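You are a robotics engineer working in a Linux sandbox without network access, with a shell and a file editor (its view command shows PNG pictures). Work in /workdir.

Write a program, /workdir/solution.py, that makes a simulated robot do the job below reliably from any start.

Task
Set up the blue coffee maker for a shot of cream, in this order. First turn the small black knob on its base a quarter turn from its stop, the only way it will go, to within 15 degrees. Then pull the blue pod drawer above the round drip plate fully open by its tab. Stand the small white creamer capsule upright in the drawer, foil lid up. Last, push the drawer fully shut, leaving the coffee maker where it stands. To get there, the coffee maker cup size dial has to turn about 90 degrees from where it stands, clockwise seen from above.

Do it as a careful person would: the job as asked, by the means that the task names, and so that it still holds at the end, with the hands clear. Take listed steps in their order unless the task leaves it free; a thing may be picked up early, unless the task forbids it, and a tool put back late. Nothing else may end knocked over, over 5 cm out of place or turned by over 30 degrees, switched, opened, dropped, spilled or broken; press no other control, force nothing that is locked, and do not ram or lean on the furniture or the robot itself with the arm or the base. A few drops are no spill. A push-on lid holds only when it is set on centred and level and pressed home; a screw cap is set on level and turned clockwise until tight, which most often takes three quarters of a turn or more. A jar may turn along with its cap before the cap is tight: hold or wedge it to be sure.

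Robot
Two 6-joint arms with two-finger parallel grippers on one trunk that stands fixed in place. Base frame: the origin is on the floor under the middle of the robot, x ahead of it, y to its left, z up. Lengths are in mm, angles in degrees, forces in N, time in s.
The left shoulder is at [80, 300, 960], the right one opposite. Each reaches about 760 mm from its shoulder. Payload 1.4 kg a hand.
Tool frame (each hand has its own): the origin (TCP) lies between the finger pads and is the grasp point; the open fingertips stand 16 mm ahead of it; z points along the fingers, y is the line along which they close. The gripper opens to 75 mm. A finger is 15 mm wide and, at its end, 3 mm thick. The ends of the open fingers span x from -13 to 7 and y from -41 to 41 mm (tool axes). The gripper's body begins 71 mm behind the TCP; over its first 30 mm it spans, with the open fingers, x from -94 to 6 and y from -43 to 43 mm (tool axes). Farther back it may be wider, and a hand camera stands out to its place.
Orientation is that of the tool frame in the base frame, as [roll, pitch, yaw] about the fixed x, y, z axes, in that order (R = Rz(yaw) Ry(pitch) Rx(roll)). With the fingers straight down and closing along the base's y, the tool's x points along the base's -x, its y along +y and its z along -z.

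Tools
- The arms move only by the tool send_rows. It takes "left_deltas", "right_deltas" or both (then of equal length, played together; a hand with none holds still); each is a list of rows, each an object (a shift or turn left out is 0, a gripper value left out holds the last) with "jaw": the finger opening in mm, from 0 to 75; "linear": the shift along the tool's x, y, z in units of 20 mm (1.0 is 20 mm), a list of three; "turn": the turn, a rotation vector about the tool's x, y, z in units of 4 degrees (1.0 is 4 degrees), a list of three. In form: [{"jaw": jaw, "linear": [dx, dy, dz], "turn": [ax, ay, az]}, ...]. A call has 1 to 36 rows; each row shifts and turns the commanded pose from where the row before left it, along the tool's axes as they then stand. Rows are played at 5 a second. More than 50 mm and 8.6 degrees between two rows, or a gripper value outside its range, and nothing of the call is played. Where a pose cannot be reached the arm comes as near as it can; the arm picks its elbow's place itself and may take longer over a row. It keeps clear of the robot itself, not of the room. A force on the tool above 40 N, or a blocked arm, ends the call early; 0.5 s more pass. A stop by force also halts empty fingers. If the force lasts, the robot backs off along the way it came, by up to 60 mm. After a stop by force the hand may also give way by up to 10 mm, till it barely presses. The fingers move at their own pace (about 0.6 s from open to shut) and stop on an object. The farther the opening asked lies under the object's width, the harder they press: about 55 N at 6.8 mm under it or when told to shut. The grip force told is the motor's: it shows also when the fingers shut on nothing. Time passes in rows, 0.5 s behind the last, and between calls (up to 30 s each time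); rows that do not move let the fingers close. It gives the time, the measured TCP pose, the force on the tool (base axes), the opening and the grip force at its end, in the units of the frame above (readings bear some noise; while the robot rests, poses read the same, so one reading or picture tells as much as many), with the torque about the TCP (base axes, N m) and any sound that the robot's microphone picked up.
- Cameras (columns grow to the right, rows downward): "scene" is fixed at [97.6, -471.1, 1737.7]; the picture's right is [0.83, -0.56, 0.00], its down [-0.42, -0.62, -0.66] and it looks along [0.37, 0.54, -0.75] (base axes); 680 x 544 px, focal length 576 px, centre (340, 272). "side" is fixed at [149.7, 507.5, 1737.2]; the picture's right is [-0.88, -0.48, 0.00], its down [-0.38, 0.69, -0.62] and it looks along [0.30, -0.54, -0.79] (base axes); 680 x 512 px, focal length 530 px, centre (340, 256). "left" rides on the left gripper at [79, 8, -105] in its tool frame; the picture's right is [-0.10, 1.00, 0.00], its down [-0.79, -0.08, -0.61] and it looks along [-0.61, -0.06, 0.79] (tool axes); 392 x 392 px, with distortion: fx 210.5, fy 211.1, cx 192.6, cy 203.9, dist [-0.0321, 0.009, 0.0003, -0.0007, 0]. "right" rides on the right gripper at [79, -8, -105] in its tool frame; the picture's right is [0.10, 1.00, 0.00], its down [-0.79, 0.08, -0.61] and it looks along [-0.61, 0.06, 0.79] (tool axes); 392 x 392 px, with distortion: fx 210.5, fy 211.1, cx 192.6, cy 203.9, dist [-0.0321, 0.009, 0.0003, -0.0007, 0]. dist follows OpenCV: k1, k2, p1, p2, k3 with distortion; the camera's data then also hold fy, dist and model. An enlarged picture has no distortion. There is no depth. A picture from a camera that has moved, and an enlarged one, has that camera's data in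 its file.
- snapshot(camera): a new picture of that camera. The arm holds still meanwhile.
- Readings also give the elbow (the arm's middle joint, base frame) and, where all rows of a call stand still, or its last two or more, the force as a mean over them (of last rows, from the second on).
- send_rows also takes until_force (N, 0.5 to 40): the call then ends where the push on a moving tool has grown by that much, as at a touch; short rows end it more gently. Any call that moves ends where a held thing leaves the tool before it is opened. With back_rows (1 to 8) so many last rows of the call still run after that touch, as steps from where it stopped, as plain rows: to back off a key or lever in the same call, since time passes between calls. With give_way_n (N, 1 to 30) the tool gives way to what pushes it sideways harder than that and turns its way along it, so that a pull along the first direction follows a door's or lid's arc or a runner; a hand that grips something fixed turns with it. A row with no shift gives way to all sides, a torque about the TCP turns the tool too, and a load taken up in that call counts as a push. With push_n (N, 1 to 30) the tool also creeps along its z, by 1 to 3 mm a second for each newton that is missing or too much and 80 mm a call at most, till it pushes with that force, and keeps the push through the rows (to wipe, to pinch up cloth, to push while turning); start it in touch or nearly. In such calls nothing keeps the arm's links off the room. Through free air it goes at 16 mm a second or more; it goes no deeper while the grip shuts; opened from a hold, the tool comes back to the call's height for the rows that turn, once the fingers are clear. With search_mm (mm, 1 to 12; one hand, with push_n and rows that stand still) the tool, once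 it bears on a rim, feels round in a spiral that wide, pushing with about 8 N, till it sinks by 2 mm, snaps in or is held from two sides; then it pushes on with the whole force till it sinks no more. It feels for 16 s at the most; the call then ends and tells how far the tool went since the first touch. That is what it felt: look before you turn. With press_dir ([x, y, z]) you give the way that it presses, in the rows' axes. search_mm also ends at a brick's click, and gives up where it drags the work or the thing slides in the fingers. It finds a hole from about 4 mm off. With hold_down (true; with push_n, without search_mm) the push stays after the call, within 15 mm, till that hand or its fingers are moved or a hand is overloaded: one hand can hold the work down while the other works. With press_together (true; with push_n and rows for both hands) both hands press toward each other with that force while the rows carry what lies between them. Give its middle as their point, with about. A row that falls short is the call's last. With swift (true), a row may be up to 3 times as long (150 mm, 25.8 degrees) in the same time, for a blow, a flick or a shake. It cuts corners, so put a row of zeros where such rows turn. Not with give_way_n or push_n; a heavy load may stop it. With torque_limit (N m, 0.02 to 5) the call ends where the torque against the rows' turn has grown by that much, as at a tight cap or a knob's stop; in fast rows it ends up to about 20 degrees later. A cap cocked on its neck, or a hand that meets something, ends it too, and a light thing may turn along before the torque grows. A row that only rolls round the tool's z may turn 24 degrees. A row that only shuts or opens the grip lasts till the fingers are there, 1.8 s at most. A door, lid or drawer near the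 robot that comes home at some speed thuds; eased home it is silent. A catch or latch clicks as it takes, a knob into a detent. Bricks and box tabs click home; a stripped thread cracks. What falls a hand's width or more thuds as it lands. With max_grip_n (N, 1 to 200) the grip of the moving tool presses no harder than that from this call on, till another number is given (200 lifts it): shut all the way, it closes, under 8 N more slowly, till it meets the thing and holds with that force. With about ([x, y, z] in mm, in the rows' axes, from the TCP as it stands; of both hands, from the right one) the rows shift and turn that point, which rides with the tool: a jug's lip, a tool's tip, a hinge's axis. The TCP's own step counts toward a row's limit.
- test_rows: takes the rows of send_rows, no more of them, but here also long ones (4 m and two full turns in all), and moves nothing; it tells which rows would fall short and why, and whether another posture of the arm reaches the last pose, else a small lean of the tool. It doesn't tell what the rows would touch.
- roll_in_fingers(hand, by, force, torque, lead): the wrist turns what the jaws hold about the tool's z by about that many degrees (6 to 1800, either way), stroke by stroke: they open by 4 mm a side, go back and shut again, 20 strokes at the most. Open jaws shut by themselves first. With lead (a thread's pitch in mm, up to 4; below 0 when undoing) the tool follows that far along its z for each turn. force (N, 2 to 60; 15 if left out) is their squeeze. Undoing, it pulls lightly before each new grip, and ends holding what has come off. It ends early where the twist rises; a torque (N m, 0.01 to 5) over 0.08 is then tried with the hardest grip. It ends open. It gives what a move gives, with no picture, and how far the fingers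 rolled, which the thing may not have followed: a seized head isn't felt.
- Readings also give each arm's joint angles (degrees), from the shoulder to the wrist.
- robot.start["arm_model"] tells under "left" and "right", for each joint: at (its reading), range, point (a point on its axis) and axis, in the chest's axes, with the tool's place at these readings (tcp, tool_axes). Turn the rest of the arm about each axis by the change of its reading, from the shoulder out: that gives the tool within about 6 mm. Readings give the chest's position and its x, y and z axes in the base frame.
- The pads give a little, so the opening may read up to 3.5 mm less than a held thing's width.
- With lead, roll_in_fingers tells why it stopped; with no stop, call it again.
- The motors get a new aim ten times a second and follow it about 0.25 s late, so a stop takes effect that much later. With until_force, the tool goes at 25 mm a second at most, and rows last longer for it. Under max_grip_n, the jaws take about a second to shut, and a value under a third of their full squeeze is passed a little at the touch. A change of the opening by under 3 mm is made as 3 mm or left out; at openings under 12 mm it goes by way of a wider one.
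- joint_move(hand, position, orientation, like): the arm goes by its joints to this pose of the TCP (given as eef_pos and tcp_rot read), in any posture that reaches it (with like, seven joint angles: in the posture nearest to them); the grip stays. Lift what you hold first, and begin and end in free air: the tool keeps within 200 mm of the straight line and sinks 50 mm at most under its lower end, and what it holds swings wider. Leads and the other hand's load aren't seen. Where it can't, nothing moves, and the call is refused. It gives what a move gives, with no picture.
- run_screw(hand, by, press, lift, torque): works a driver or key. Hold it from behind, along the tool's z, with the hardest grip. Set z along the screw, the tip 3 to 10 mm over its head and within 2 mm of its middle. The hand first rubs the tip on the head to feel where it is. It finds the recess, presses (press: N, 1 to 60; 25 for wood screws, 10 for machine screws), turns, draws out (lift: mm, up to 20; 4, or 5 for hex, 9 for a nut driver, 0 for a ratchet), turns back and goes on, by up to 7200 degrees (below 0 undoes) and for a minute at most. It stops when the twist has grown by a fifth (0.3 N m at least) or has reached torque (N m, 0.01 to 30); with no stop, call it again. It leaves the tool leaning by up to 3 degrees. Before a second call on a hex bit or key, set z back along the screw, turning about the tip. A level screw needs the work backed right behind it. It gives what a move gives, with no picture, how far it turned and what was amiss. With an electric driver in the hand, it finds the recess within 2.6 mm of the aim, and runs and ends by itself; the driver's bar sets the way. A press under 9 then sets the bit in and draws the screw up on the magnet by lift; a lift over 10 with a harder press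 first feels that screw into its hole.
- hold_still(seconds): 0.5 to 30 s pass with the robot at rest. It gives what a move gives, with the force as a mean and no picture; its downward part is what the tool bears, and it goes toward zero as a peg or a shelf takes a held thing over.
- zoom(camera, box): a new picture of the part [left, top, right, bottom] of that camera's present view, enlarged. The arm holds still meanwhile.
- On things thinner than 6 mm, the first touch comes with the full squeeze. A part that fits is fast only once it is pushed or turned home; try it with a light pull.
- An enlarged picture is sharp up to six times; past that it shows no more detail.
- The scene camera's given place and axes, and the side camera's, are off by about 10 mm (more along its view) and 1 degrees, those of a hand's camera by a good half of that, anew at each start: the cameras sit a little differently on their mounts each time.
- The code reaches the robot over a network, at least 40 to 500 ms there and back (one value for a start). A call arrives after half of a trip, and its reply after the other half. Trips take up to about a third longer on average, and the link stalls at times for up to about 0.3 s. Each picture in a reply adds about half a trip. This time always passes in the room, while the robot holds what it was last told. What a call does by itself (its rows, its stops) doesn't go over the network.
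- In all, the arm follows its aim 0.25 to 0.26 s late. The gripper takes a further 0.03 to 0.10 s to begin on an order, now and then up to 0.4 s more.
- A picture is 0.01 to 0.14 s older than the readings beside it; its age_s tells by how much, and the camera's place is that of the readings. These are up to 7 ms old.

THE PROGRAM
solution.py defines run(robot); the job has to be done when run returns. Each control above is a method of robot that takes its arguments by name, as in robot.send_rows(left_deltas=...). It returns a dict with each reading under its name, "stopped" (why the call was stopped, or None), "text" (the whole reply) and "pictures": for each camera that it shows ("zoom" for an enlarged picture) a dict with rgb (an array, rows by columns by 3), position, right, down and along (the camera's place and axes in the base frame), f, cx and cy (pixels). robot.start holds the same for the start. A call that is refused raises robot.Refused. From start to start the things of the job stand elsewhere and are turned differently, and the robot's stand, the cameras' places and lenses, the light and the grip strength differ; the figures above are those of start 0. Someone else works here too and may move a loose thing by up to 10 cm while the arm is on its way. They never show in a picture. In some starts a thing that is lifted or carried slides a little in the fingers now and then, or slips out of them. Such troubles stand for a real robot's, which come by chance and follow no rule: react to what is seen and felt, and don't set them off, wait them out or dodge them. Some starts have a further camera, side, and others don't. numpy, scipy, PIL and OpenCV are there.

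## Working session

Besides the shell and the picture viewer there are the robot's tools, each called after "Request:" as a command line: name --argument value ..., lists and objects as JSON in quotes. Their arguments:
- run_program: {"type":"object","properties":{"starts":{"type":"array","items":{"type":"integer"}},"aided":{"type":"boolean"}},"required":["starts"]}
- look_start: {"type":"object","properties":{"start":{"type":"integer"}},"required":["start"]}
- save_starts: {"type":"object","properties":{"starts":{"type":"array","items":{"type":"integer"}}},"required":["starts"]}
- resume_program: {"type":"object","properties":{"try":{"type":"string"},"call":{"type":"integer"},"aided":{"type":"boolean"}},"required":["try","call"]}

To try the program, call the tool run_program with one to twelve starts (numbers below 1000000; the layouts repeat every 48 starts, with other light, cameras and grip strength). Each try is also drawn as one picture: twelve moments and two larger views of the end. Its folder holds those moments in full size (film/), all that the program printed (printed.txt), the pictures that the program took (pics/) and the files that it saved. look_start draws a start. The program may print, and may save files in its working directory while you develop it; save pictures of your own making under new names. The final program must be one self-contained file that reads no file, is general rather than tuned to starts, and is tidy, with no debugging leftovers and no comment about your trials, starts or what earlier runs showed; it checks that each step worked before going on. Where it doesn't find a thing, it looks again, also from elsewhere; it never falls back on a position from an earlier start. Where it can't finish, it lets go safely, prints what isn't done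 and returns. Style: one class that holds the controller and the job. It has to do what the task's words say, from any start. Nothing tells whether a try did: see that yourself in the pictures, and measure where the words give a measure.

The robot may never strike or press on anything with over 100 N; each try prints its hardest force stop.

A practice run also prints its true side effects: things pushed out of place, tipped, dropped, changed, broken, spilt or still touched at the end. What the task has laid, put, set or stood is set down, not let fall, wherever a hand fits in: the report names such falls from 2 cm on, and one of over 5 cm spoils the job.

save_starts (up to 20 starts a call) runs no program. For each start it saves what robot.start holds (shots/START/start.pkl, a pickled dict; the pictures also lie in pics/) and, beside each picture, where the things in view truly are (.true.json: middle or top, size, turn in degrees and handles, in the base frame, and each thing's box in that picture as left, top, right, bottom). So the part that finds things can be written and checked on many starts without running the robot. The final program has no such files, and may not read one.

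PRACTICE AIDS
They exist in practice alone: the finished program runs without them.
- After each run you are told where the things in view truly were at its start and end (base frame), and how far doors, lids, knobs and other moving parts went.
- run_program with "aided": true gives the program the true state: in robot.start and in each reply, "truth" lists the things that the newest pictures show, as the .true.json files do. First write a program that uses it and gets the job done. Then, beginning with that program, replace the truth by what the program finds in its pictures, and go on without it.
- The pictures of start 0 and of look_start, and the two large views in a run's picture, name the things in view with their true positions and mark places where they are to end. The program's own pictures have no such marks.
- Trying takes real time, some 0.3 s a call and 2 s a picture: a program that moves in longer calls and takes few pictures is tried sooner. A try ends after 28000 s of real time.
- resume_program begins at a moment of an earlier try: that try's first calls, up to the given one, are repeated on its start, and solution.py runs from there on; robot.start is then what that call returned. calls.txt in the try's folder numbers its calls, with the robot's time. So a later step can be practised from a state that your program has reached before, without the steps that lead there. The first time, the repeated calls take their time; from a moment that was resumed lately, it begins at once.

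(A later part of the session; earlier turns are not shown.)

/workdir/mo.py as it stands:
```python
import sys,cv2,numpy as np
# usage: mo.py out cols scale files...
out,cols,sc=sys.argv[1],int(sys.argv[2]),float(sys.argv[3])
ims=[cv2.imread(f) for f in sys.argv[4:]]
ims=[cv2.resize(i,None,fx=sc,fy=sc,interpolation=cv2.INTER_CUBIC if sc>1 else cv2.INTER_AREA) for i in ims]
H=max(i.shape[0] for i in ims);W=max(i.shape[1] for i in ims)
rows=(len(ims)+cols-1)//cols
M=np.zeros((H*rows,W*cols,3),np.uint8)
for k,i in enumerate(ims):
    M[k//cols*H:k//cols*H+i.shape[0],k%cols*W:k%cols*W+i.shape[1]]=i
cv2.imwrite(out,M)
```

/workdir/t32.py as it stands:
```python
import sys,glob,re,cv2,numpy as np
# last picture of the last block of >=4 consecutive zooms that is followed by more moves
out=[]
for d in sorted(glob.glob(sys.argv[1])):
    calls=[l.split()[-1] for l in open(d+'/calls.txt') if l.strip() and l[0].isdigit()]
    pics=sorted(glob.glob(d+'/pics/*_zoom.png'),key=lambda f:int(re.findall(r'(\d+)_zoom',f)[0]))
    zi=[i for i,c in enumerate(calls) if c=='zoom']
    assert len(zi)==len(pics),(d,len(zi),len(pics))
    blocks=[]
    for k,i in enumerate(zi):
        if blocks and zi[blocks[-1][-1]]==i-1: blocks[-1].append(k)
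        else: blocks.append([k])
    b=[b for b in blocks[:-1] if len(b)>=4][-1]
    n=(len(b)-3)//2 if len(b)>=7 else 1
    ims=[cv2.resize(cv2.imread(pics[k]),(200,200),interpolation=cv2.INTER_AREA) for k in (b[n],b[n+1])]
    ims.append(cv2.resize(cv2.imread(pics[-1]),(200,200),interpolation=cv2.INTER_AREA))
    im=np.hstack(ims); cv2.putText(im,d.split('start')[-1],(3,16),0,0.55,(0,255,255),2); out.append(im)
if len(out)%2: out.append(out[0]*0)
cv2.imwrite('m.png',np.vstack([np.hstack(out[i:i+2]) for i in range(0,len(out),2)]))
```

View /workdir/m.png

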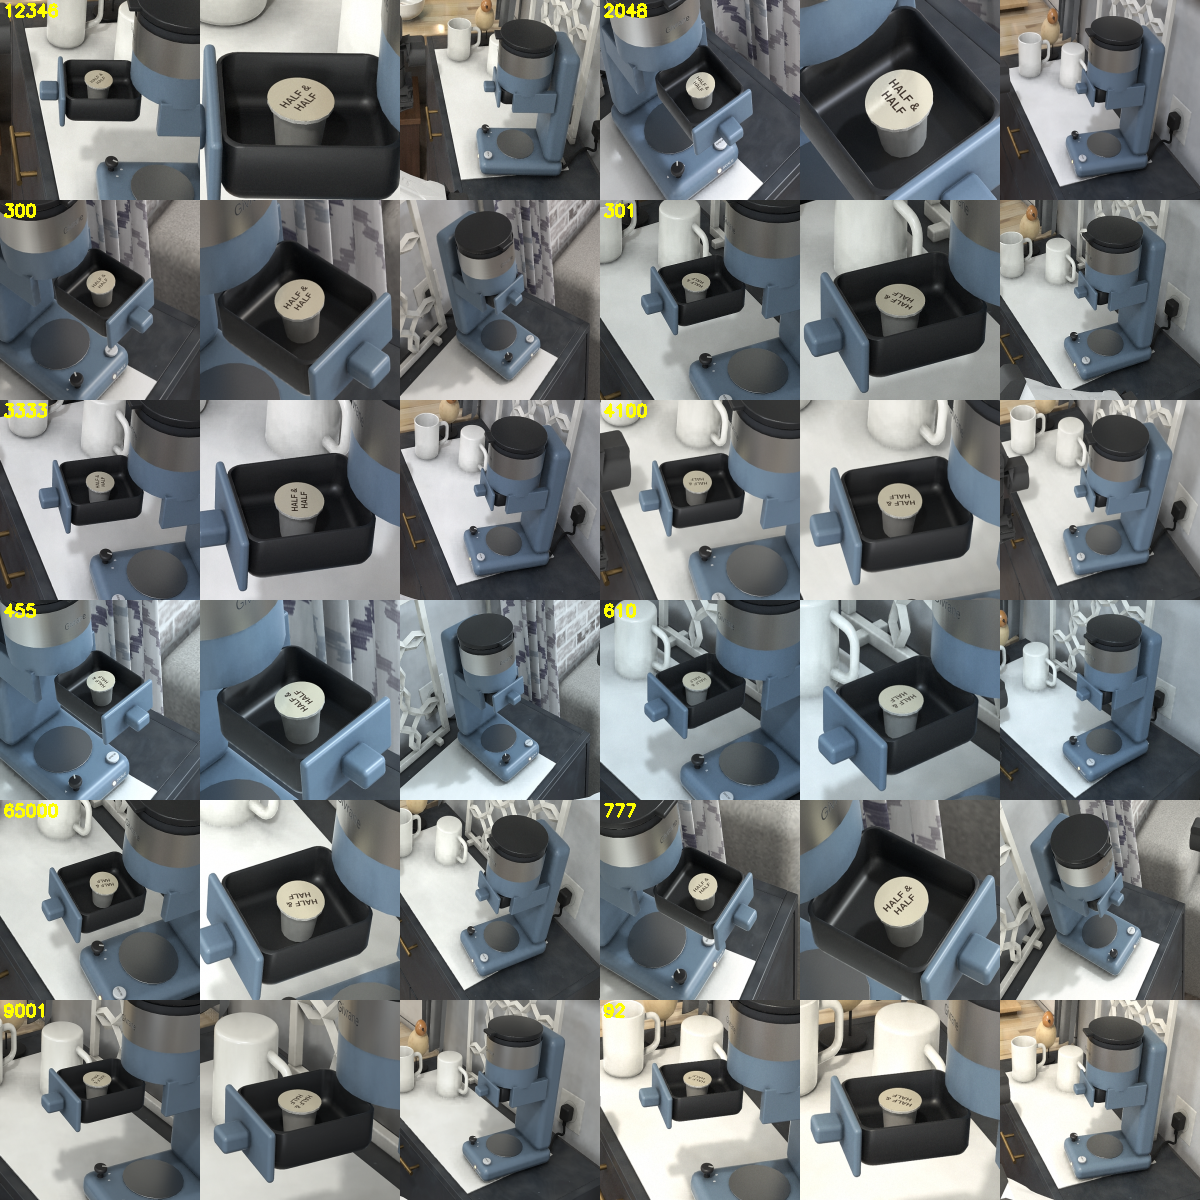

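Request:
run_program --starts '[480,530,579,628,677,726,775,830,879,928,977,1074]'

```text
start 480: the program ran to its end; ended at 222 s after 139 calls; force stops 0; side effects: none; picture: runs/031_start480/film.png
truly, at the start (base frame, mm): coffee maker cup size dial middle [569.0, 49.0, 997.0], turned to 0.0 degrees (shut 0.0, open 120.0); coffee maker pod drawer middle [610.0, 8.0, 1119.0], slid to 0.0 (shut 0.0, open 95.0); plain creamer cup middle [629.0, -141.0, 962.0], turned -18.0 degrees; sideboard drawer middle [581.0, 205.0, 804.0], slid to 0.0 (shut 0.0, open 254.0); mug middle [589.0, 450.0, 1002.0], turned 0.0 degrees; silicone bar mat middle [625.0, 225.0, 951.0], turned 0.0 degrees; coffee maker brew button middle [559.0, -24.0, 989.0], slid to -0.0 (shut 0.0, open 3.0); mug middle [695.0, 332.0, 1001.0], turned -75.0 degrees; coffee maker middle [641.0, 4.0, 1088.0], turned -97.0 degrees
truly, at the end (base frame, mm): coffee maker cup size dial middle [569.0, 50.0, 997.0], turned to 89.5 degrees (shut 0.0, open 120.0); coffee maker pod drawer middle [610.0, 9.0, 1119.0], slid to 0.0 (shut 0.0, open 95.0); plain creamer cup middle [632.0, 4.0, 1124.0], turned -39.0 degrees; sideboard drawer middle [581.0, 205.0, 804.0], slid to 0.0 (shut 0.0, open 254.0); mug middle [589.0, 450.0, 1002.0], turned 0.0 degrees; silicone bar mat middle [625.0, 225.0, 951.0], turned 0.0 degrees; coffee maker brew button middle [559.0, -23.0, 989.0], slid to -0.0 (shut 0.0, open 3.0); mug middle [695.0, 332.0, 1001.0], turned -75.0 degrees; coffee maker middle [641.0, 5.0, 1088.0], turned -97.0 degrees
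truly, parts that move: coffee maker cup size dial turns from 0 (shut) to 120 (open) degrees: 0 at the start, 0 to 89.5 on the way, 89.5 at the end; coffee maker pod drawer slides from 0 (shut) to 95 (open) mm: 0 at the start, 0 to 94.3 on the way, 0 at the end; sideboard drawer slides from 0 (shut) to 254 (open) mm: 0 at the start, 0 to 0 on the way, 0 at the end; coffee maker brew button slides from 0 (shut) to 3 (open) mm: -0 at the start, -0 to -0 on the way, -0 at the end; coffee maker water lid turns from 0 (shut) to 100 (open) degrees: -0 at the start, -0 to -0 on the way, -0 at the end; air conditioner front grille turns from 0 (shut) to 85 (open) degrees: -0 at the start, -0 to -0 on the way, -0 at the end

start 530: the program ran to its end; ended at 232 s after 160 calls; force stops 0; side effects: none; picture: runs/031_start530/film.png
truly, at the start (base frame, mm): coffee maker cup size dial middle [619.0, 99.0, 997.0], turned to 0.0 degrees (shut 0.0, open 120.0); coffee maker pod drawer middle [660.0, 58.0, 1119.0], slid to 0.0 (shut 0.0, open 95.0); plain creamer cup middle [660.0, -61.0, 962.0], turned 35.0 degrees; sideboard drawer middle [631.0, 255.0, 804.0], slid to 0.0 (shut 0.0, open 254.0); silicone bar mat middle [675.0, 275.0, 951.0], turned 0.0 degrees; mug middle [639.0, 500.0, 1002.0], turned 0.0 degrees; coffee maker brew button middle [609.0, 26.0, 989.0], slid to -0.0 (shut 0.0, open 3.0); mug middle [745.0, 382.0, 1001.0], turned -75.0 degrees
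truly, at the end (base frame, mm): coffee maker cup size dial middle [619.0, 100.0, 997.0], turned to 90.4 degrees (shut 0.0, open 120.0); coffee maker pod drawer middle [660.0, 59.0, 1119.0], slid to 0.0 (shut 0.0, open 95.0); plain creamer cup middle [675.0, 58.0, 1124.0], turned 54.0 degrees; sideboard drawer middle [631.0, 255.0, 804.0], slid to 0.0 (shut 0.0, open 254.0); silicone bar mat middle [675.0, 275.0, 951.0], turned 0.0 degrees; mug middle [639.0, 500.0, 1002.0], turned 0.0 degrees; coffee maker brew button middle [609.0, 27.0, 989.0], slid to -0.0 (shut 0.0, open 3.0); mug middle [745.0, 382.0, 1001.0], turned -75.0 degrees
truly, parts that move: coffee maker cup size dial turns from 0 (shut) to 120 (open) degrees: 0 at the start, 0 to 90.4 on the way, 90.4 at the end; coffee maker pod drawer slides from 0 (shut) to 95 (open) mm: 0 at the start, 0 to 95 on the way, 0 at the end; sideboard drawer slides from 0 (shut) to 254 (open) mm: 0 at the start, 0 to 0 on the way, 0 at the end; coffee maker brew button slides from 0 (shut) to 3 (open) mm: -0 at the start, -0 to -0 on the way, -0 at the end; coffee maker water lid turns from 0 (shut) to 100 (open) degrees: -0 at the start, -0 to -0 on the way, -0 at the end; air conditioner front grille turns from 0 (shut) to 85 (open) degrees: -0 at the start, -0 to -0 on the way, -0 at the end

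start 579: the program ran to its end; ended at 215 s after 131 calls; force stops 0; side effects: none; picture: runs/031_start579/film.png
truly, at the start (base frame, mm): coffee maker cup size dial middle [569.0, 49.0, 997.0], turned to 0.0 degrees (shut 0.0, open 120.0); coffee maker pod drawer middle [610.0, 8.0, 1119.0], slid to 0.0 (shut 0.0, open 95.0); plain creamer cup middle [495.0, -99.0, 962.0], turned -37.0 degrees; sideboard drawer middle [581.0, 205.0, 804.0], slid to 0.0 (shut 0.0, open 254.0); mug middle [589.0, 450.0, 1002.0], turned 0.0 degrees; silicone bar mat middle [625.0, 225.0, 951.0], turned 0.0 degrees; coffee maker brew button middle [559.0, -24.0, 989.0], slid to -0.0 (shut 0.0, open 3.0); mug middle [695.0, 332.0, 1001.0], turned -75.0 degrees; coffee maker middle [641.0, 4.0, 1088.0], turned -97.0 degrees
truly, at the end (base frame, mm): coffee maker cup size dial middle [569.0, 50.0, 997.0], turned to 90.1 degrees (shut 0.0, open 120.0); coffee maker pod drawer middle [610.0, 8.0, 1119.0], slid to 0.0 (shut 0.0, open 95.0); plain creamer cup middle [632.0, 3.0, 1124.0], turned -39.0 degrees; sideboard drawer middle [581.0, 205.0, 804.0], slid to 0.0 (shut 0.0, open 254.0); mug middle [589.0, 450.0, 1002.0], turned 0.0 degrees; silicone bar mat middle [625.0, 225.0, 951.0], turned 0.0 degrees; coffee maker brew button middle [558.0, -24.0, 989.0], slid to -0.0 (shut 0.0, open 3.0); mug middle [695.0, 332.0, 1001.0], turned -75.0 degrees; coffee maker middle [641.0, 4.0, 1088.0], turned -97.0 degrees
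truly, parts that move: coffee maker cup size dial turns from 0 (shut) to 120 (open) degrees: 0 at the start, 0 to 90.1 on the way, 90.1 at the end; coffee maker pod drawer slides from 0 (shut) to 95 (open) mm: 0 at the start, 0 to 95 on the way, 0 at the end; sideboard drawer slides from 0 (shut) to 254 (open) mm: 0 at the start, 0 to 0 on the way, 0 at the end; coffee maker brew button slides from 0 (shut) to 3 (open) mm: -0 at the start, -0 to -0 on the way, -0 at the end; coffee maker water lid turns from 0 (shut) to 100 (open) degrees: -0 at the start, -0 to -0 on the way, -0 at the end; air conditioner front grille turns from 0 (shut) to 85 (open) degrees: -0 at the start, -0 to -0 on the way, -0 at the end

start 628: the program ran to its end; ended at 230 s after 136 calls; force stops 0; side effects: none; picture: runs/031_start628/film.png
truly, at the start (base frame, mm): coffee maker cup size dial middle [569.0, 49.0, 997.0], turned to 0.0 degrees (shut 0.0, open 120.0); coffee maker pod drawer middle [610.0, 8.0, 1119.0], slid to 0.0 (shut 0.0, open 95.0); plain creamer cup middle [611.0, -158.0, 962.0], turned 10.0 degrees; sideboard drawer middle [581.0, 205.0, 804.0], slid to 0.0 (shut 0.0, open 254.0); mug middle [589.0, 450.0, 1002.0], turned 0.0 degrees; silicone bar mat middle [625.0, 225.0, 951.0], turned 0.0 degrees; coffee maker brew button middle [559.0, -24.0, 989.0], slid to -0.0 (shut 0.0, open 3.0); mug middle [695.0, 332.0, 1001.0], turned -75.0 degrees; coffee maker middle [641.0, 4.0, 1088.0], turned -97.0 degrees
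truly, at the end (base frame, mm): coffee maker cup size dial middle [569.0, 49.0, 997.0], turned to 90.2 degrees (shut 0.0, open 120.0); coffee maker pod drawer middle [610.0, 8.0, 1119.0], slid to 0.0 (shut 0.0, open 95.0); plain creamer cup middle [629.0, 4.0, 1124.0], turned 14.0 degrees; sideboard drawer middle [581.0, 205.0, 804.0], slid to 0.0 (shut 0.0, open 254.0); mug middle [589.0, 450.0, 1002.0], turned 0.0 degrees; silicone bar mat middle [625.0, 225.0, 951.0], turned 0.0 degrees; coffee maker brew button middle [559.0, -24.0, 989.0], slid to -0.0 (shut 0.0, open 3.0); mug middle [695.0, 332.0, 1001.0], turned -75.0 degrees; coffee maker middle [641.0, 4.0, 1088.0], turned -97.0 degrees
truly, parts that move: coffee maker cup size dial turns from 0 (shut) to 120 (open) degrees: 0 at the start, 0 to 90.2 on the way, 90.2 at the end; coffee maker pod drawer slides from 0 (shut) to 95 (open) mm: 0 at the start, 0 to 94.9 on the way, 0 at the end; sideboard drawer slides from 0 (shut) to 254 (open) mm: 0 at the start, 0 to 0 on the way, 0 at the end; coffee maker brew button slides from 0 (shut) to 3 (open) mm: -0 at the start, -0 to -0 on the way, -0 at the end; coffee maker water lid turns from 0 (shut) to 100 (open) degrees: -0 at the start, -0 to -0 on the way, -0 at the end; air conditioner front grille turns from 0 (shut) to 85 (open) degrees: -0 at the start, -0 to -0 on the way, -0 at the end

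start 677: the program ran to its end; ended at 230 s after 173 calls; force stops 0; side effects: none; picture: runs/031_start677/film.png
truly, at the start (base frame, mm): coffee maker cup size dial middle [619.0, 99.0, 997.0], turned to 0.0 degrees (shut 0.0, open 120.0); coffee maker pod drawer middle [660.0, 58.0, 1119.0], slid to 0.0 (shut 0.0, open 95.0); plain creamer cup middle [691.0, -54.0, 962.0], turned 5.0 degrees; sideboard drawer middle [631.0, 255.0, 804.0], slid to 0.0 (shut 0.0, open 254.0); silicone bar mat middle [675.0, 275.0, 951.0], turned 0.0 degrees; mug middle [639.0, 500.0, 1002.0], turned 0.0 degrees; coffee maker brew button middle [609.0, 26.0, 989.0], slid to -0.0 (shut 0.0, open 3.0); mug middle [745.0, 382.0, 1001.0], turned -75.0 degrees; coffee maker middle [691.0, 54.0, 1088.0], turned -97.0 degrees
truly, at the end (base frame, mm): coffee maker cup size dial middle [618.0, 99.0, 997.0], turned to 89.6 degrees (shut 0.0, open 120.0); coffee maker pod drawer middle [660.0, 58.0, 1119.0], slid to 0.0 (shut 0.0, open 95.0); plain creamer cup middle [680.0, 57.0, 1124.0], turned 26.0 degrees; sideboard drawer middle [631.0, 255.0, 804.0], slid to 0.0 (shut 0.0, open 254.0); silicone bar mat middle [675.0, 275.0, 951.0], turned 0.0 degrees; mug middle [639.0, 500.0, 1002.0], turned 0.0 degrees; coffee maker brew button middle [608.0, 26.0, 989.0], slid to -0.0 (shut 0.0, open 3.0); mug middle [745.0, 382.0, 1001.0], turned -75.0 degrees; coffee maker middle [691.0, 54.0, 1088.0], turned -97.0 degrees
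truly, parts that move: coffee maker cup size dial turns from 0 (shut) to 120 (open) degrees: 0 at the start, 0 to 89.6 on the way, 89.6 at the end; coffee maker pod drawer slides from 0 (shut) to 95 (open) mm: 0 at the start, 0 to 95 on the way, 0 at the end; sideboard drawer slides from 0 (shut) to 254 (open) mm: 0 at the start, 0 to 0 on the way, 0 at the end; coffee maker brew button slides from 0 (shut) to 3 (open) mm: -0 at the start, -0 to -0 on the way, -0 at the end; coffee maker water lid turns from 0 (shut) to 100 (open) degrees: -0 at the start, -0 to -0 on the way, -0 at the end; air conditioner front grille turns from 0 (shut) to 85 (open) degrees: -0 at the start, -0 to -0 on the way, -0 at the end

start 726: the program ran to its end; ended at 207 s after 142 calls; force stops 0; side effects: none; picture: runs/031_start726/film.png
truly, at the start (base frame, mm): coffee maker cup size dial middle [569.0, 99.0, 997.0], turned to 0.0 degrees (shut 0.0, open 120.0); coffee maker pod drawer middle [610.0, 58.0, 1119.0], slid to 0.0 (shut 0.0, open 95.0); plain creamer cup middle [666.0, -91.0, 962.0], turned -147.0 degrees; sideboard drawer middle [581.0, 255.0, 804.0], slid to 0.0 (shut 0.0, open 254.0); silicone bar mat middle [625.0, 275.0, 951.0], turned 0.0 degrees; mug middle [589.0, 500.0, 1002.0], turned 0.0 degrees; coffee maker brew button middle [559.0, 26.0, 989.0], slid to -0.0 (shut 0.0, open 3.0); mug middle [695.0, 382.0, 1001.0], turned -75.0 degrees
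truly, at the end (base frame, mm): coffee maker cup size dial middle [568.0, 99.0, 997.0], turned to 89.5 degrees (shut 0.0, open 120.0); coffee maker pod drawer middle [610.0, 57.0, 1119.0], slid to 0.0 (shut 0.0, open 95.0); plain creamer cup middle [628.0, 54.0, 1124.0], turned -144.0 degrees; sideboard drawer middle [581.0, 255.0, 804.0], slid to 0.0 (shut 0.0, open 254.0); silicone bar mat middle [625.0, 275.0, 951.0], turned 0.0 degrees; mug middle [589.0, 500.0, 1002.0], turned 0.0 degrees; coffee maker brew button middle [559.0, 25.0, 989.0], slid to -0.0 (shut 0.0, open 3.0); mug middle [695.0, 382.0, 1001.0], turned -75.0 degrees
truly, parts that move: coffee maker cup size dial turns from 0 (shut) to 120 (open) degrees: 0 at the start, 0 to 89.5 on the way, 89.5 at the end; coffee maker pod drawer slides from 0 (shut) to 95 (open) mm: 0 at the start, 0 to 95 on the way, 0 at the end; sideboard drawer slides from 0 (shut) to 254 (open) mm: 0 at the start, 0 to 0 on the way, 0 at the end; coffee maker brew button slides from 0 (shut) to 3 (open) mm: -0 at the start, -0 to -0 on the way, -0 at the end; coffee maker water lid turns from 0 (shut) to 100 (open) degrees: -0 at the start, -0 to -0 on the way, -0 at the end; air conditioner front grille turns from 0 (shut) to 85 (open) degrees: -0 at the start, -0 to -0 on the way, -0 at the end

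start 775: the program ran to its end; ended at 330 s after 191 calls; force stops 0; side effects: none; picture: runs/031_start775/film.png
truly, at the start (base frame, mm): coffee maker cup size dial middle [619.0, 99.0, 997.0], turned to 0.0 degrees (shut 0.0, open 120.0); coffee maker pod drawer middle [660.0, 58.0, 1119.0], slid to 0.0 (shut 0.0, open 95.0); plain creamer cup middle [604.0, -85.0, 962.0], turned 104.0 degrees; sideboard drawer middle [631.0, 255.0, 804.0], slid to 0.0 (shut 0.0, open 254.0); silicone bar mat middle [675.0, 275.0, 951.0], turned 0.0 degrees; mug middle [639.0, 500.0, 1002.0], turned 0.0 degrees; coffee maker brew button middle [609.0, 26.0, 989.0], slid to -0.0 (shut 0.0, open 3.0); mug middle [745.0, 382.0, 1001.0], turned -75.0 degrees
truly, at the end (base frame, mm): coffee maker cup size dial middle [620.0, 99.0, 997.0], turned to 89.6 degrees (shut 0.0, open 120.0); coffee maker pod drawer middle [661.0, 58.0, 1119.0], slid to 0.1 (shut 0.0, open 95.0); plain creamer cup middle [677.0, 56.0, 1124.0], turned 125.0 degrees; sideboard drawer middle [631.0, 255.0, 804.0], slid to 0.0 (shut 0.0, open 254.0); silicone bar mat middle [675.0, 275.0, 951.0], turned 0.0 degrees; mug middle [639.0, 500.0, 1002.0], turned 0.0 degrees; coffee maker brew button middle [610.0, 26.0, 989.0], slid to -0.0 (shut 0.0, open 3.0); mug middle [745.0, 382.0, 1001.0], turned -75.0 degrees
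truly, parts that move: coffee maker cup size dial turns from 0 (shut) to 120 (open) degrees: 0 at the start, 0 to 89.6 on the way, 89.6 at the end; coffee maker pod drawer slides from 0 (shut) to 95 (open) mm: 0 at the start, 0 to 95 on the way, 0.1 at the end; sideboard drawer slides from 0 (shut) to 254 (open) mm: 0 at the start, 0 to 0 on the way, 0 at the end; coffee maker brew button slides from 0 (shut) to 3 (open) mm: -0 at the start, -0 to -0 on the way, -0 at the end; coffee maker water lid turns from 0 (shut) to 100 (open) degrees: -0 at the start, -0 to -0 on the way, -0 at the end; air conditioner front grille turns from 0 (shut) to 85 (open) degrees: -0 at the start, -0 to -0 on the way, -0 at the end

start 830: the program ran to its end; ended at 252 s after 164 calls; force stops 0; side effects: none; picture: runs/031_start830/film.png
truly, at the start (base frame, mm): coffee maker cup size dial middle [619.0, 99.0, 997.0], turned to 0.0 degrees (shut 0.0, open 120.0); coffee maker pod drawer middle [660.0, 58.0, 1119.0], slid to 0.0 (shut 0.0, open 95.0); plain creamer cup middle [627.0, -101.0, 962.0], turned -175.0 degrees; sideboard drawer middle [631.0, 255.0, 804.0], slid to 0.0 (shut 0.0, open 254.0); silicone bar mat middle [675.0, 275.0, 951.0], turned 0.0 degrees; mug middle [639.0, 500.0, 1002.0], turned 0.0 degrees; coffee maker brew button middle [609.0, 26.0, 989.0], slid to -0.0 (shut 0.0, open 3.0); mug middle [745.0, 382.0, 1001.0], turned -75.0 degrees; coffee maker middle [691.0, 54.0, 1088.0], turned -97.0 degrees
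truly, at the end (base frame, mm): coffee maker cup size dial middle [619.0, 99.0, 997.0], turned to 89.8 degrees (shut 0.0, open 120.0); coffee maker pod drawer middle [660.0, 58.0, 1119.0], slid to 0.0 (shut 0.0, open 95.0); plain creamer cup middle [681.0, 56.0, 1124.0], turned -161.0 degrees; sideboard drawer middle [631.0, 255.0, 804.0], slid to 0.0 (shut 0.0, open 254.0); silicone bar mat middle [675.0, 275.0, 951.0], turned 0.0 degrees; mug middle [639.0, 500.0, 1002.0], turned 0.0 degrees; coffee maker brew button middle [609.0, 26.0, 989.0], slid to -0.0 (shut 0.0, open 3.0); mug middle [745.0, 382.0, 1001.0], turned -75.0 degrees; coffee maker middle [691.0, 54.0, 1088.0], turned -97.0 degrees
truly, parts that move: coffee maker cup size dial turns from 0 (shut) to 120 (open) degrees: 0 at the start, 0 to 89.8 on the way, 89.8 at the end; coffee maker pod drawer slides from 0 (shut) to 95 (open) mm: 0 at the start, 0 to 95 on the way, 0 at the end; sideboard drawer slides from 0 (shut) to 254 (open) mm: 0 at the start, 0 to 0 on the way, 0 at the end; coffee maker brew button slides from 0 (shut) to 3 (open) mm: -0 at the start, -0 to -0 on the way, -0 at the end; coffee maker water lid turns from 0 (shut) to 100 (open) degrees: -0 at the start, -0 to -0 on the way, -0 at the end; air conditioner front grille turns from 0 (shut) to 85 (open) degrees: -0 at the start, -0 to -0 on the way, -0 at the end

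start 879: the program ran to its end; ended at 228 s after 145 calls; force stops 0; side effects: none; picture: runs/031_start879/film.png
truly, at the start (base frame, mm): coffee maker cup size dial middle [669.0, 49.0, 997.0], turned to 0.0 degrees (shut 0.0, open 120.0); coffee maker pod drawer middle [710.0, 8.0, 1119.0], slid to 0.0 (shut 0.0, open 95.0); plain creamer cup middle [702.0, -117.0, 962.0], turned -95.0 degrees; sideboard drawer middle [681.0, 205.0, 804.0], slid to 0.0 (shut 0.0, open 254.0); mug middle [689.0, 450.0, 1002.0], turned 0.0 degrees; silicone bar mat middle [725.0, 225.0, 951.0], turned 0.0 degrees; coffee maker brew button middle [659.0, -24.0, 989.0], slid to -0.0 (shut 0.0, open 3.0); mug middle [795.0, 332.0, 1001.0], turned -75.0 degrees
truly, at the end (base frame, mm): coffee maker cup size dial middle [668.0, 49.0, 997.0], turned to 89.3 degrees (shut 0.0, open 120.0); coffee maker pod drawer middle [710.0, 7.0, 1119.0], slid to 0.0 (shut 0.0, open 95.0); plain creamer cup middle [727.0, 2.0, 1124.0], turned -114.0 degrees; sideboard drawer middle [681.0, 205.0, 804.0], slid to 0.0 (shut 0.0, open 254.0); mug middle [689.0, 450.0, 1002.0], turned 0.0 degrees; silicone bar mat middle [725.0, 225.0, 951.0], turned 0.0 degrees; coffee maker brew button middle [658.0, -25.0, 989.0], slid to -0.0 (shut 0.0, open 3.0); mug middle [795.0, 332.0, 1001.0], turned -75.0 degrees
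truly, parts that move: coffee maker cup size dial turns from 0 (shut) to 120 (open) degrees: 0 at the start, 0 to 89.3 on the way, 89.3 at the end; coffee maker pod drawer slides from 0 (shut) to 95 (open) mm: 0 at the start, 0 to 95 on the way, 0 at the end; sideboard drawer slides from 0 (shut) to 254 (open) mm: 0 at the start, 0 to 0 on the way, 0 at the end; coffee maker brew button slides from 0 (shut) to 3 (open) mm: -0 at the start, -0 to -0 on the way, -0 at the end; coffee maker water lid turns from 0 (shut) to 100 (open) degrees: -0 at the start, -0 to -0 on the way, -0 at the end; air conditioner front grille turns from 0 (shut) to 85 (open) degrees: -0 at the start, -0 to -0 on the way, -0 at the end

start 928: the program ran to its end; ended at 265 s after 174 calls; force stops 0; side effects: none; picture: runs/031_start928/film.png
truly, at the start (base frame, mm): coffee maker cup size dial middle [669.0, 149.0, 997.0], turned to 0.0 degrees (shut 0.0, open 120.0); coffee maker pod drawer middle [710.0, 108.0, 1119.0], slid to 0.0 (shut 0.0, open 95.0); plain creamer cup middle [645.0, -14.0, 962.0], turned -66.0 degrees; sideboard drawer middle [681.0, 305.0, 804.0], slid to 0.0 (shut 0.0, open 254.0); silicone bar mat middle [725.0, 325.0, 951.0], turned 0.0 degrees; coffee maker brew button middle [659.0, 76.0, 989.0], slid to -0.0 (shut 0.0, open 3.0); mug middle [689.0, 550.0, 1002.0], turned 0.0 degrees; mug middle [795.0, 432.0, 1001.0], turned -75.0 degrees
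truly, at the end (base frame, mm): coffee maker cup size dial middle [669.0, 150.0, 997.0], turned to 90.7 degrees (shut 0.0, open 120.0); coffee maker pod drawer middle [710.0, 108.0, 1119.0], slid to 0.0 (shut 0.0, open 95.0); plain creamer cup middle [730.0, 106.0, 1124.0], turned -57.0 degrees; sideboard drawer middle [681.0, 305.0, 804.0], slid to 0.0 (shut 0.0, open 254.0); silicone bar mat middle [725.0, 325.0, 951.0], turned 0.0 degrees; coffee maker brew button middle [659.0, 77.0, 989.0], slid to -0.0 (shut 0.0, open 3.0); mug middle [689.0, 550.0, 1002.0], turned 0.0 degrees; mug middle [795.0, 432.0, 1001.0], turned -75.0 degrees
truly, parts that move: coffee maker cup size dial turns from 0 (shut) to 120 (open) degrees: 0 at the start, 0 to 90.7 on the way, 90.7 at the end; coffee maker pod drawer slides from 0 (shut) to 95 (open) mm: 0 at the start, 0 to 95 on the way, 0 at the end; sideboard drawer slides from 0 (shut) to 254 (open) mm: 0 at the start, 0 to 0 on the way, 0 at the end; coffee maker brew button slides from 0 (shut) to 3 (open) mm: -0 at the start, -0 to -0 on the way, -0 at the end; coffee maker water lid turns from 0 (shut) to 100 (open) degrees: -0 at the start, -0 to -0 on the way, -0 at the end; air conditioner front grille turns from 0 (shut) to 85 (open) degrees: -0 at the start, -0 to -0 on the way, -0 at the end

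start 977: the program ran to its end; ended at 216 s after 136 calls; force stops 0; side effects: none; picture: runs/031_start977/film.png
truly, at the start (base frame, mm): coffee maker cup size dial middle [569.0, 49.0, 997.0], turned to 0.0 degrees (shut 0.0, open 120.0); coffee maker pod drawer middle [610.0, 8.0, 1119.0], slid to 0.0 (shut 0.0, open 95.0); plain creamer cup middle [658.0, -116.0, 962.0], turned 10.0 degrees; sideboard drawer middle [581.0, 205.0, 804.0], slid to 0.0 (shut 0.0, open 254.0); mug middle [589.0, 450.0, 1002.0], turned 0.0 degrees; silicone bar mat middle [625.0, 225.0, 951.0], turned 0.0 degrees; coffee maker brew button middle [559.0, -24.0, 989.0], slid to -0.0 (shut 0.0, open 3.0); mug middle [695.0, 332.0, 1001.0], turned -75.0 degrees; coffee maker middle [641.0, 4.0, 1088.0], turned -97.0 degrees
truly, at the end (base frame, mm): coffee maker cup size dial middle [569.0, 50.0, 997.0], turned to 90.3 degrees (shut 0.0, open 120.0); coffee maker pod drawer middle [610.0, 9.0, 1119.0], slid to 0.0 (shut 0.0, open 95.0); plain creamer cup middle [633.0, 4.0, 1124.0], turned 4.0 degrees; sideboard drawer middle [581.0, 205.0, 804.0], slid to 0.0 (shut 0.0, open 254.0); mug middle [589.0, 450.0, 1002.0], turned 0.0 degrees; coffee maker brew button middle [559.0, -23.0, 989.0], slid to -0.0 (shut 0.0, open 3.0); silicone bar mat middle [625.0, 225.0, 951.0], turned 0.0 degrees; mug middle [695.0, 332.0, 1001.0], turned -75.0 degrees; coffee maker middle [641.0, 5.0, 1088.0], turned -97.0 degrees
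truly, parts that move: coffee maker cup size dial turns from 0 (shut) to 120 (open) degrees: 0 at the start, 0 to 90.3 on the way, 90.3 at the end; coffee maker pod drawer slides from 0 (shut) to 95 (open) mm: 0 at the start, 0 to 95 on the way, 0 at the end; sideboard drawer slides from 0 (shut) to 254 (open) mm: 0 at the start, 0 to 0 on the way, 0 at the end; coffee maker brew button slides from 0 (shut) to 3 (open) mm: -0 at the start, -0 to -0 on the way, -0 at the end; coffee maker water lid turns from 0 (shut) to 100 (open) degrees: -0 at the start, -0 to -0 on the way, -0 at the end; air conditioner front grille turns from 0 (shut) to 85 (open) degrees: -0 at the start, -0 to -0 on the way, -0 at the end

start 1074: the program ran to its end; ended at 211 s after 160 calls; force stops 0; side effects: none; picture: runs/031_start1074/film.png
truly, at the start (base frame, mm): coffee maker cup size dial middle [569.0, 49.0, 997.0], turned to 0.0 degrees (shut 0.0, open 120.0); coffee maker pod drawer middle [610.0, 8.0, 1119.0], slid to 0.0 (shut 0.0, open 95.0); plain creamer cup middle [625.0, -151.0, 962.0], turned -38.0 degrees; sideboard drawer middle [581.0, 205.0, 804.0], slid to 0.0 (shut 0.0, open 254.0); mug middle [589.0, 450.0, 1002.0], turned 0.0 degrees; silicone bar mat middle [625.0, 225.0, 951.0], turned 0.0 degrees; coffee maker brew button middle [559.0, -24.0, 989.0], slid to -0.0 (shut 0.0, open 3.0); mug middle [695.0, 332.0, 1001.0], turned -75.0 degrees; coffee maker middle [641.0, 4.0, 1088.0], turned -97.0 degrees
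truly, at the end (base frame, mm): coffee maker cup size dial middle [569.0, 49.0, 997.0], turned to 89.4 degrees (shut 0.0, open 120.0); coffee maker pod drawer middle [610.0, 8.0, 1119.0], slid to 0.0 (shut 0.0, open 95.0); plain creamer cup middle [627.0, 5.0, 1124.0], turned -49.0 degrees; sideboard drawer middle [581.0, 205.0, 804.0], slid to 0.0 (shut 0.0, open 254.0); mug middle [589.0, 450.0, 1002.0], turned 0.0 degrees; coffee maker brew button middle [559.0, -24.0, 989.0], slid to -0.0 (shut 0.0, open 3.0); silicone bar mat middle [625.0, 225.0, 951.0], turned 0.0 degrees; mug middle [695.0, 332.0, 1001.0], turned -75.0 degrees; coffee maker middle [641.0, 4.0, 1088.0], turned -97.0 degrees
truly, parts that move: coffee maker cup size dial turns from 0 (shut) to 120 (open) degrees: 0 at the start, 0 to 89.4 on the way, 89.4 at the end; coffee maker pod drawer slides from 0 (shut) to 95 (open) mm: 0 at the start, 0 to 94.8 on the way, 0 at the end; sideboard drawer slides from 0 (shut) to 254 (open) mm: 0 at the start, 0 to 0 on the way, 0 at the end; coffee maker brew button slides from 0 (shut) to 3 (open) mm: -0 at the start, -0 to -0 on the way, -0 at the end; coffee maker water lid turns from 0 (shut) to 100 (open) degrees: -0 at the start, -0 to -0 on the way, -0 at the end; air conditioner front grille turns from 0 (shut) to 85 (open) degrees: -0 at the start, -0 to -0 on the way, -0 at the end
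```

```bash
cd /workdir && for d in runs/031_*; do echo "$d: $(wc -c < $d/printed.txt) $(head -c 300 $d/printed.txt)"; done; python3 t32.py 'runs/031_*'; cmp solution.py runs/031_start775/solution.py && echo same
```

```text
runs/031_start1074: 0 
runs/031_start480: 0 
runs/031_start530: 0 
runs/031_start579: 0 
runs/031_start628: 0 
runs/031_start677: 0 
runs/031_start726: 0 
runs/031_start775: 0 
runs/031_start830: 0 
runs/031_start879: 0 
runs/031_start928: 0 
runs/031_start977: 0 
same
```

View /workdir/m.png

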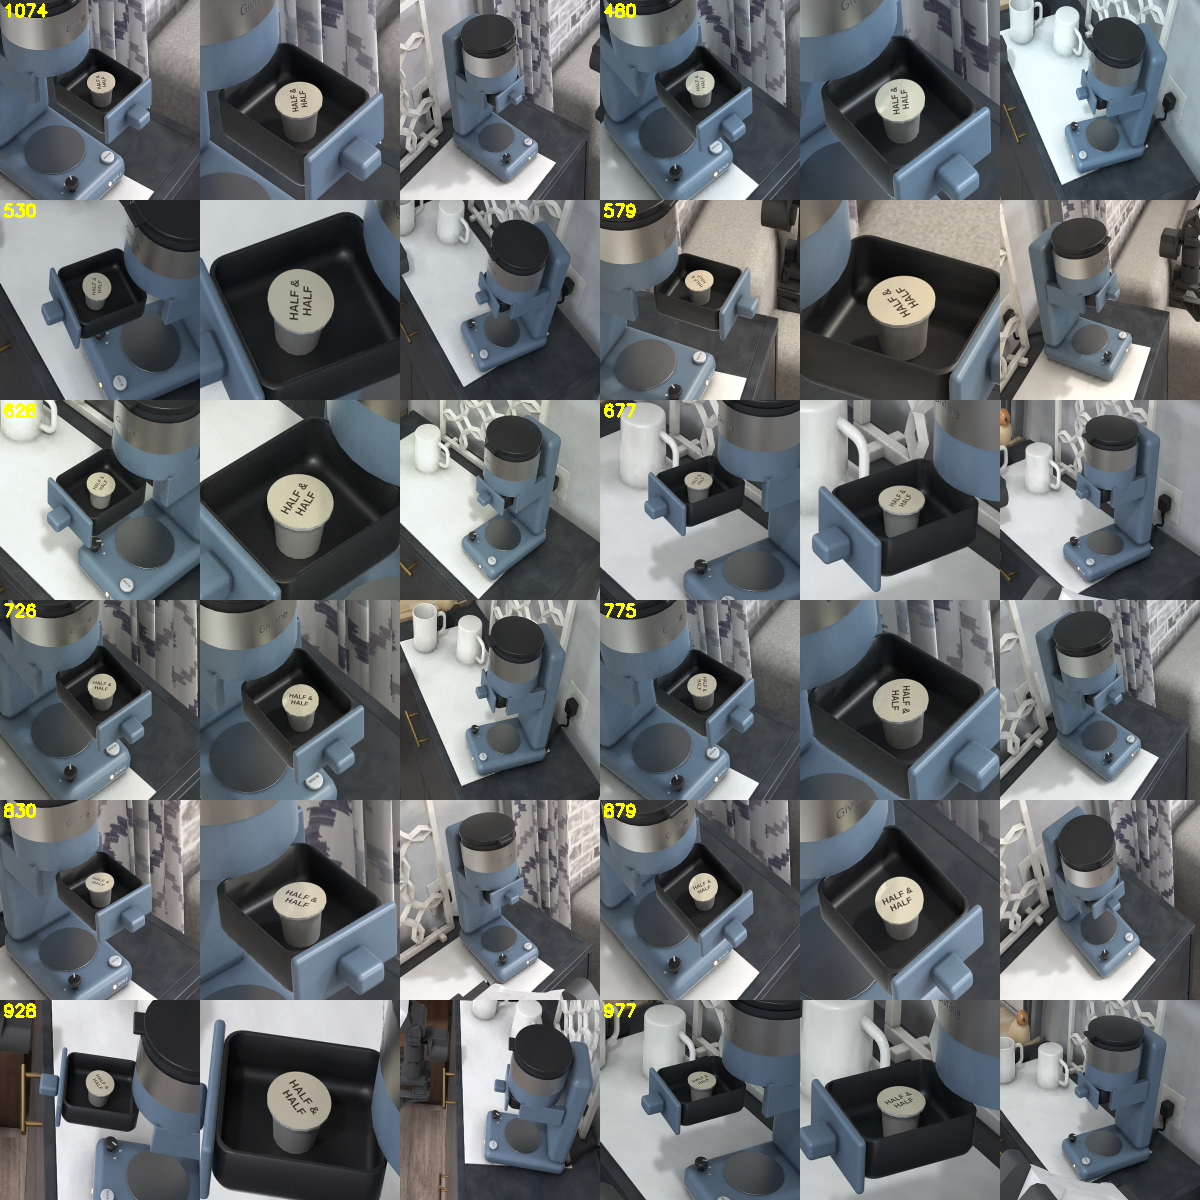

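View /workdir/runs/031_start775/film.png

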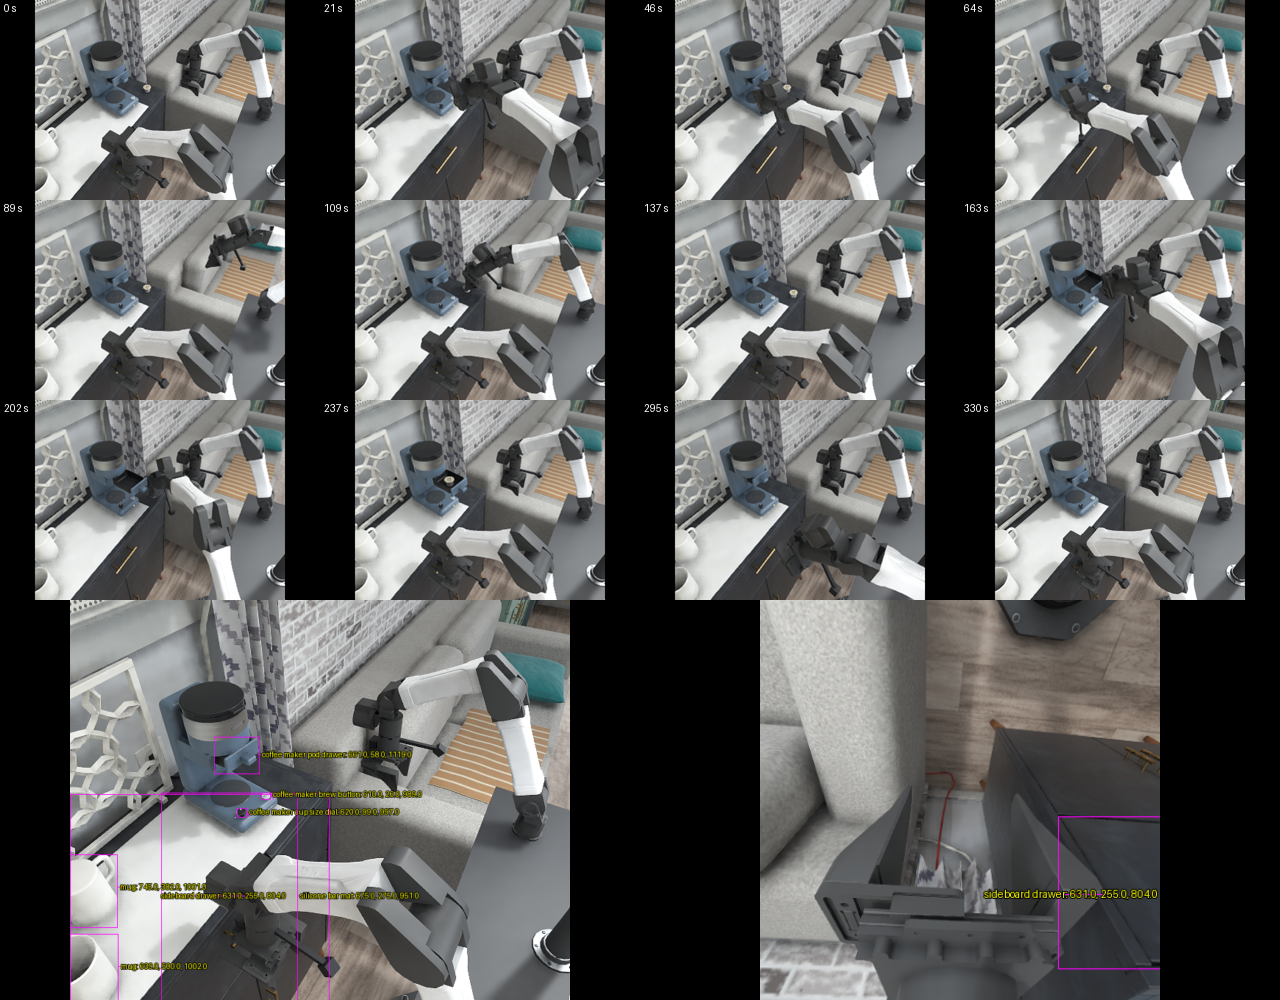

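```bash
cd /workdir && tail -45 runs/031_start775/calls.txt | awk '{printf "%s:%s:%s ", $1,$2,substr($4,1,1)}'; echo; ls runs/031_start775/pics | grep png | tail -14 | tr '\n' ' '; sed -n 1,40p dev.py
```

```text
147:236.8:z 148:240.6:s 149:244.4:s 150:244.8:z 151:247.9:s 152:250.0:s 153:255.4:s 154:256.9:s 155:259.0:s 156:263.5:s 157:266.6:s 158:266.9:z 159:267.7:z 160:268.5:z 161:272.2:s 162:276.5:s 163:276.8:z 164:279.8:s 165:280.8:s 166:283.1:s 167:284.5:s 168:285.6:s 169:286.8:s 170:287.8:s 171:289.7:s 172:294.6:s 173:297.7:s 174:298.0:z 175:298.8:z 176:299.6:z 177:303.5:s 178:307.7:s 179:308.0:z 180:311.1:s 181:312.1:s 182:314.4:s 183:316.0:s 184:317.3:s 185:318.3:s 186:320.2:s 187:324.9:s 188:328.0:s 189:328.3:z 190:329.1:z 191:330.0:z 
176_zoom.png 177_zoom.png 181_zoom.png 191_zoom.png 192_zoom.png 193_zoom.png 196_zoom.png 209_zoom.png 210_zoom.png 211_zoom.png 214_zoom.png 226_zoom.png 227_zoom.png 228_zoom.png exec(open('/workdir/src/a_head.py').read()+open('/workdir/src/b_vision.py').read())
import pickle,json,glob,time,sys
np.set_printoptions(precision=1,suppress=True,linewidth=170)
def truth_of(s):
    T={}
    for f in glob.glob(f'/workdir/shots/{s%48}/pics/*.true.json'):
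        for t in json.load(open(f))['things']: T[t['name']]=t
    R=spin([0,0,-7]); M=pose_of(np.array(T['coffee maker cup size dial']['centre'])-R@[-77,36,44],R)
    return M,T
def overlay(view,model,camera,scale=1,extra=None):
    im=np.clip(view.rgb,0,255).astype(np.uint8)[...,::-1].copy()
    im[view.hidden>0]=im[view.hidden>0]*0.7+np.array([0,0,50])
    im=cv2.resize(im,None,fx=scale,fy=scale,interpolation=cv2.INTER_CUBIC)
    p,n,o,s=find_edges(view,model,camera,3)
    for q,oo,ss in zip(project(view,camera,p),o,s):
        c=(0,255,0) if ss>0.5 and abs(oo)<1.6 else (0,0,255)
        cv2.circle(im,tuple(int(x) for x in (q+0.5)*scale),1,c,-1)
    return im
def montage(ims,cols,out):
    H=max(i.shape[0] for i in ims);W=max(i.shape[1] for i in ims)
    M=np.zeros((H*((len(ims)+cols-1)//cols),W*cols,3),np.uint8)
    for k,i in enumerate(ims): M[k//cols*H:k//cols*H+i.shape[0],k%cols*W:k%cols*W+i.shape[1]]=i
    cv2.imwrite(out,M)
```

```bash
cd /workdir && P=runs/031_start775/pics; python3 mo.py m.png 3 0.8 $P/193_zoom.png $P/211_zoom.png $P/228_zoom.png; cat > t33.py <<'EOF'
exec(open('dev.py').read())
P='runs/031_start775/pics/'
def load(n):
    j=json.load(open(P+n+'.json')); j['rgb']=cv2.imread(P+n+'.png')[...,::-1]; return j
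print(load('193_zoom').keys())
st=load('000_scene') if glob.glob(P+'000_scene.png') else None
print(sorted(glob.glob(P+'*png'))[:6])
EOF
python3 t33.py
```

```text
dict_keys(['position', 'right', 'down', 'along', 'f', 'cx', 'cy', 'age_s', 'rgb'])
['runs/031_start775/pics/000_left.png', 'runs/031_start775/pics/000_right.png', 'runs/031_start775/pics/000_scene.png', 'runs/031_start775/pics/000_side.png', 'runs/031_start775/pics/001_zoom.png', 'runs/031_start775/pics/002_zoom.png']
```

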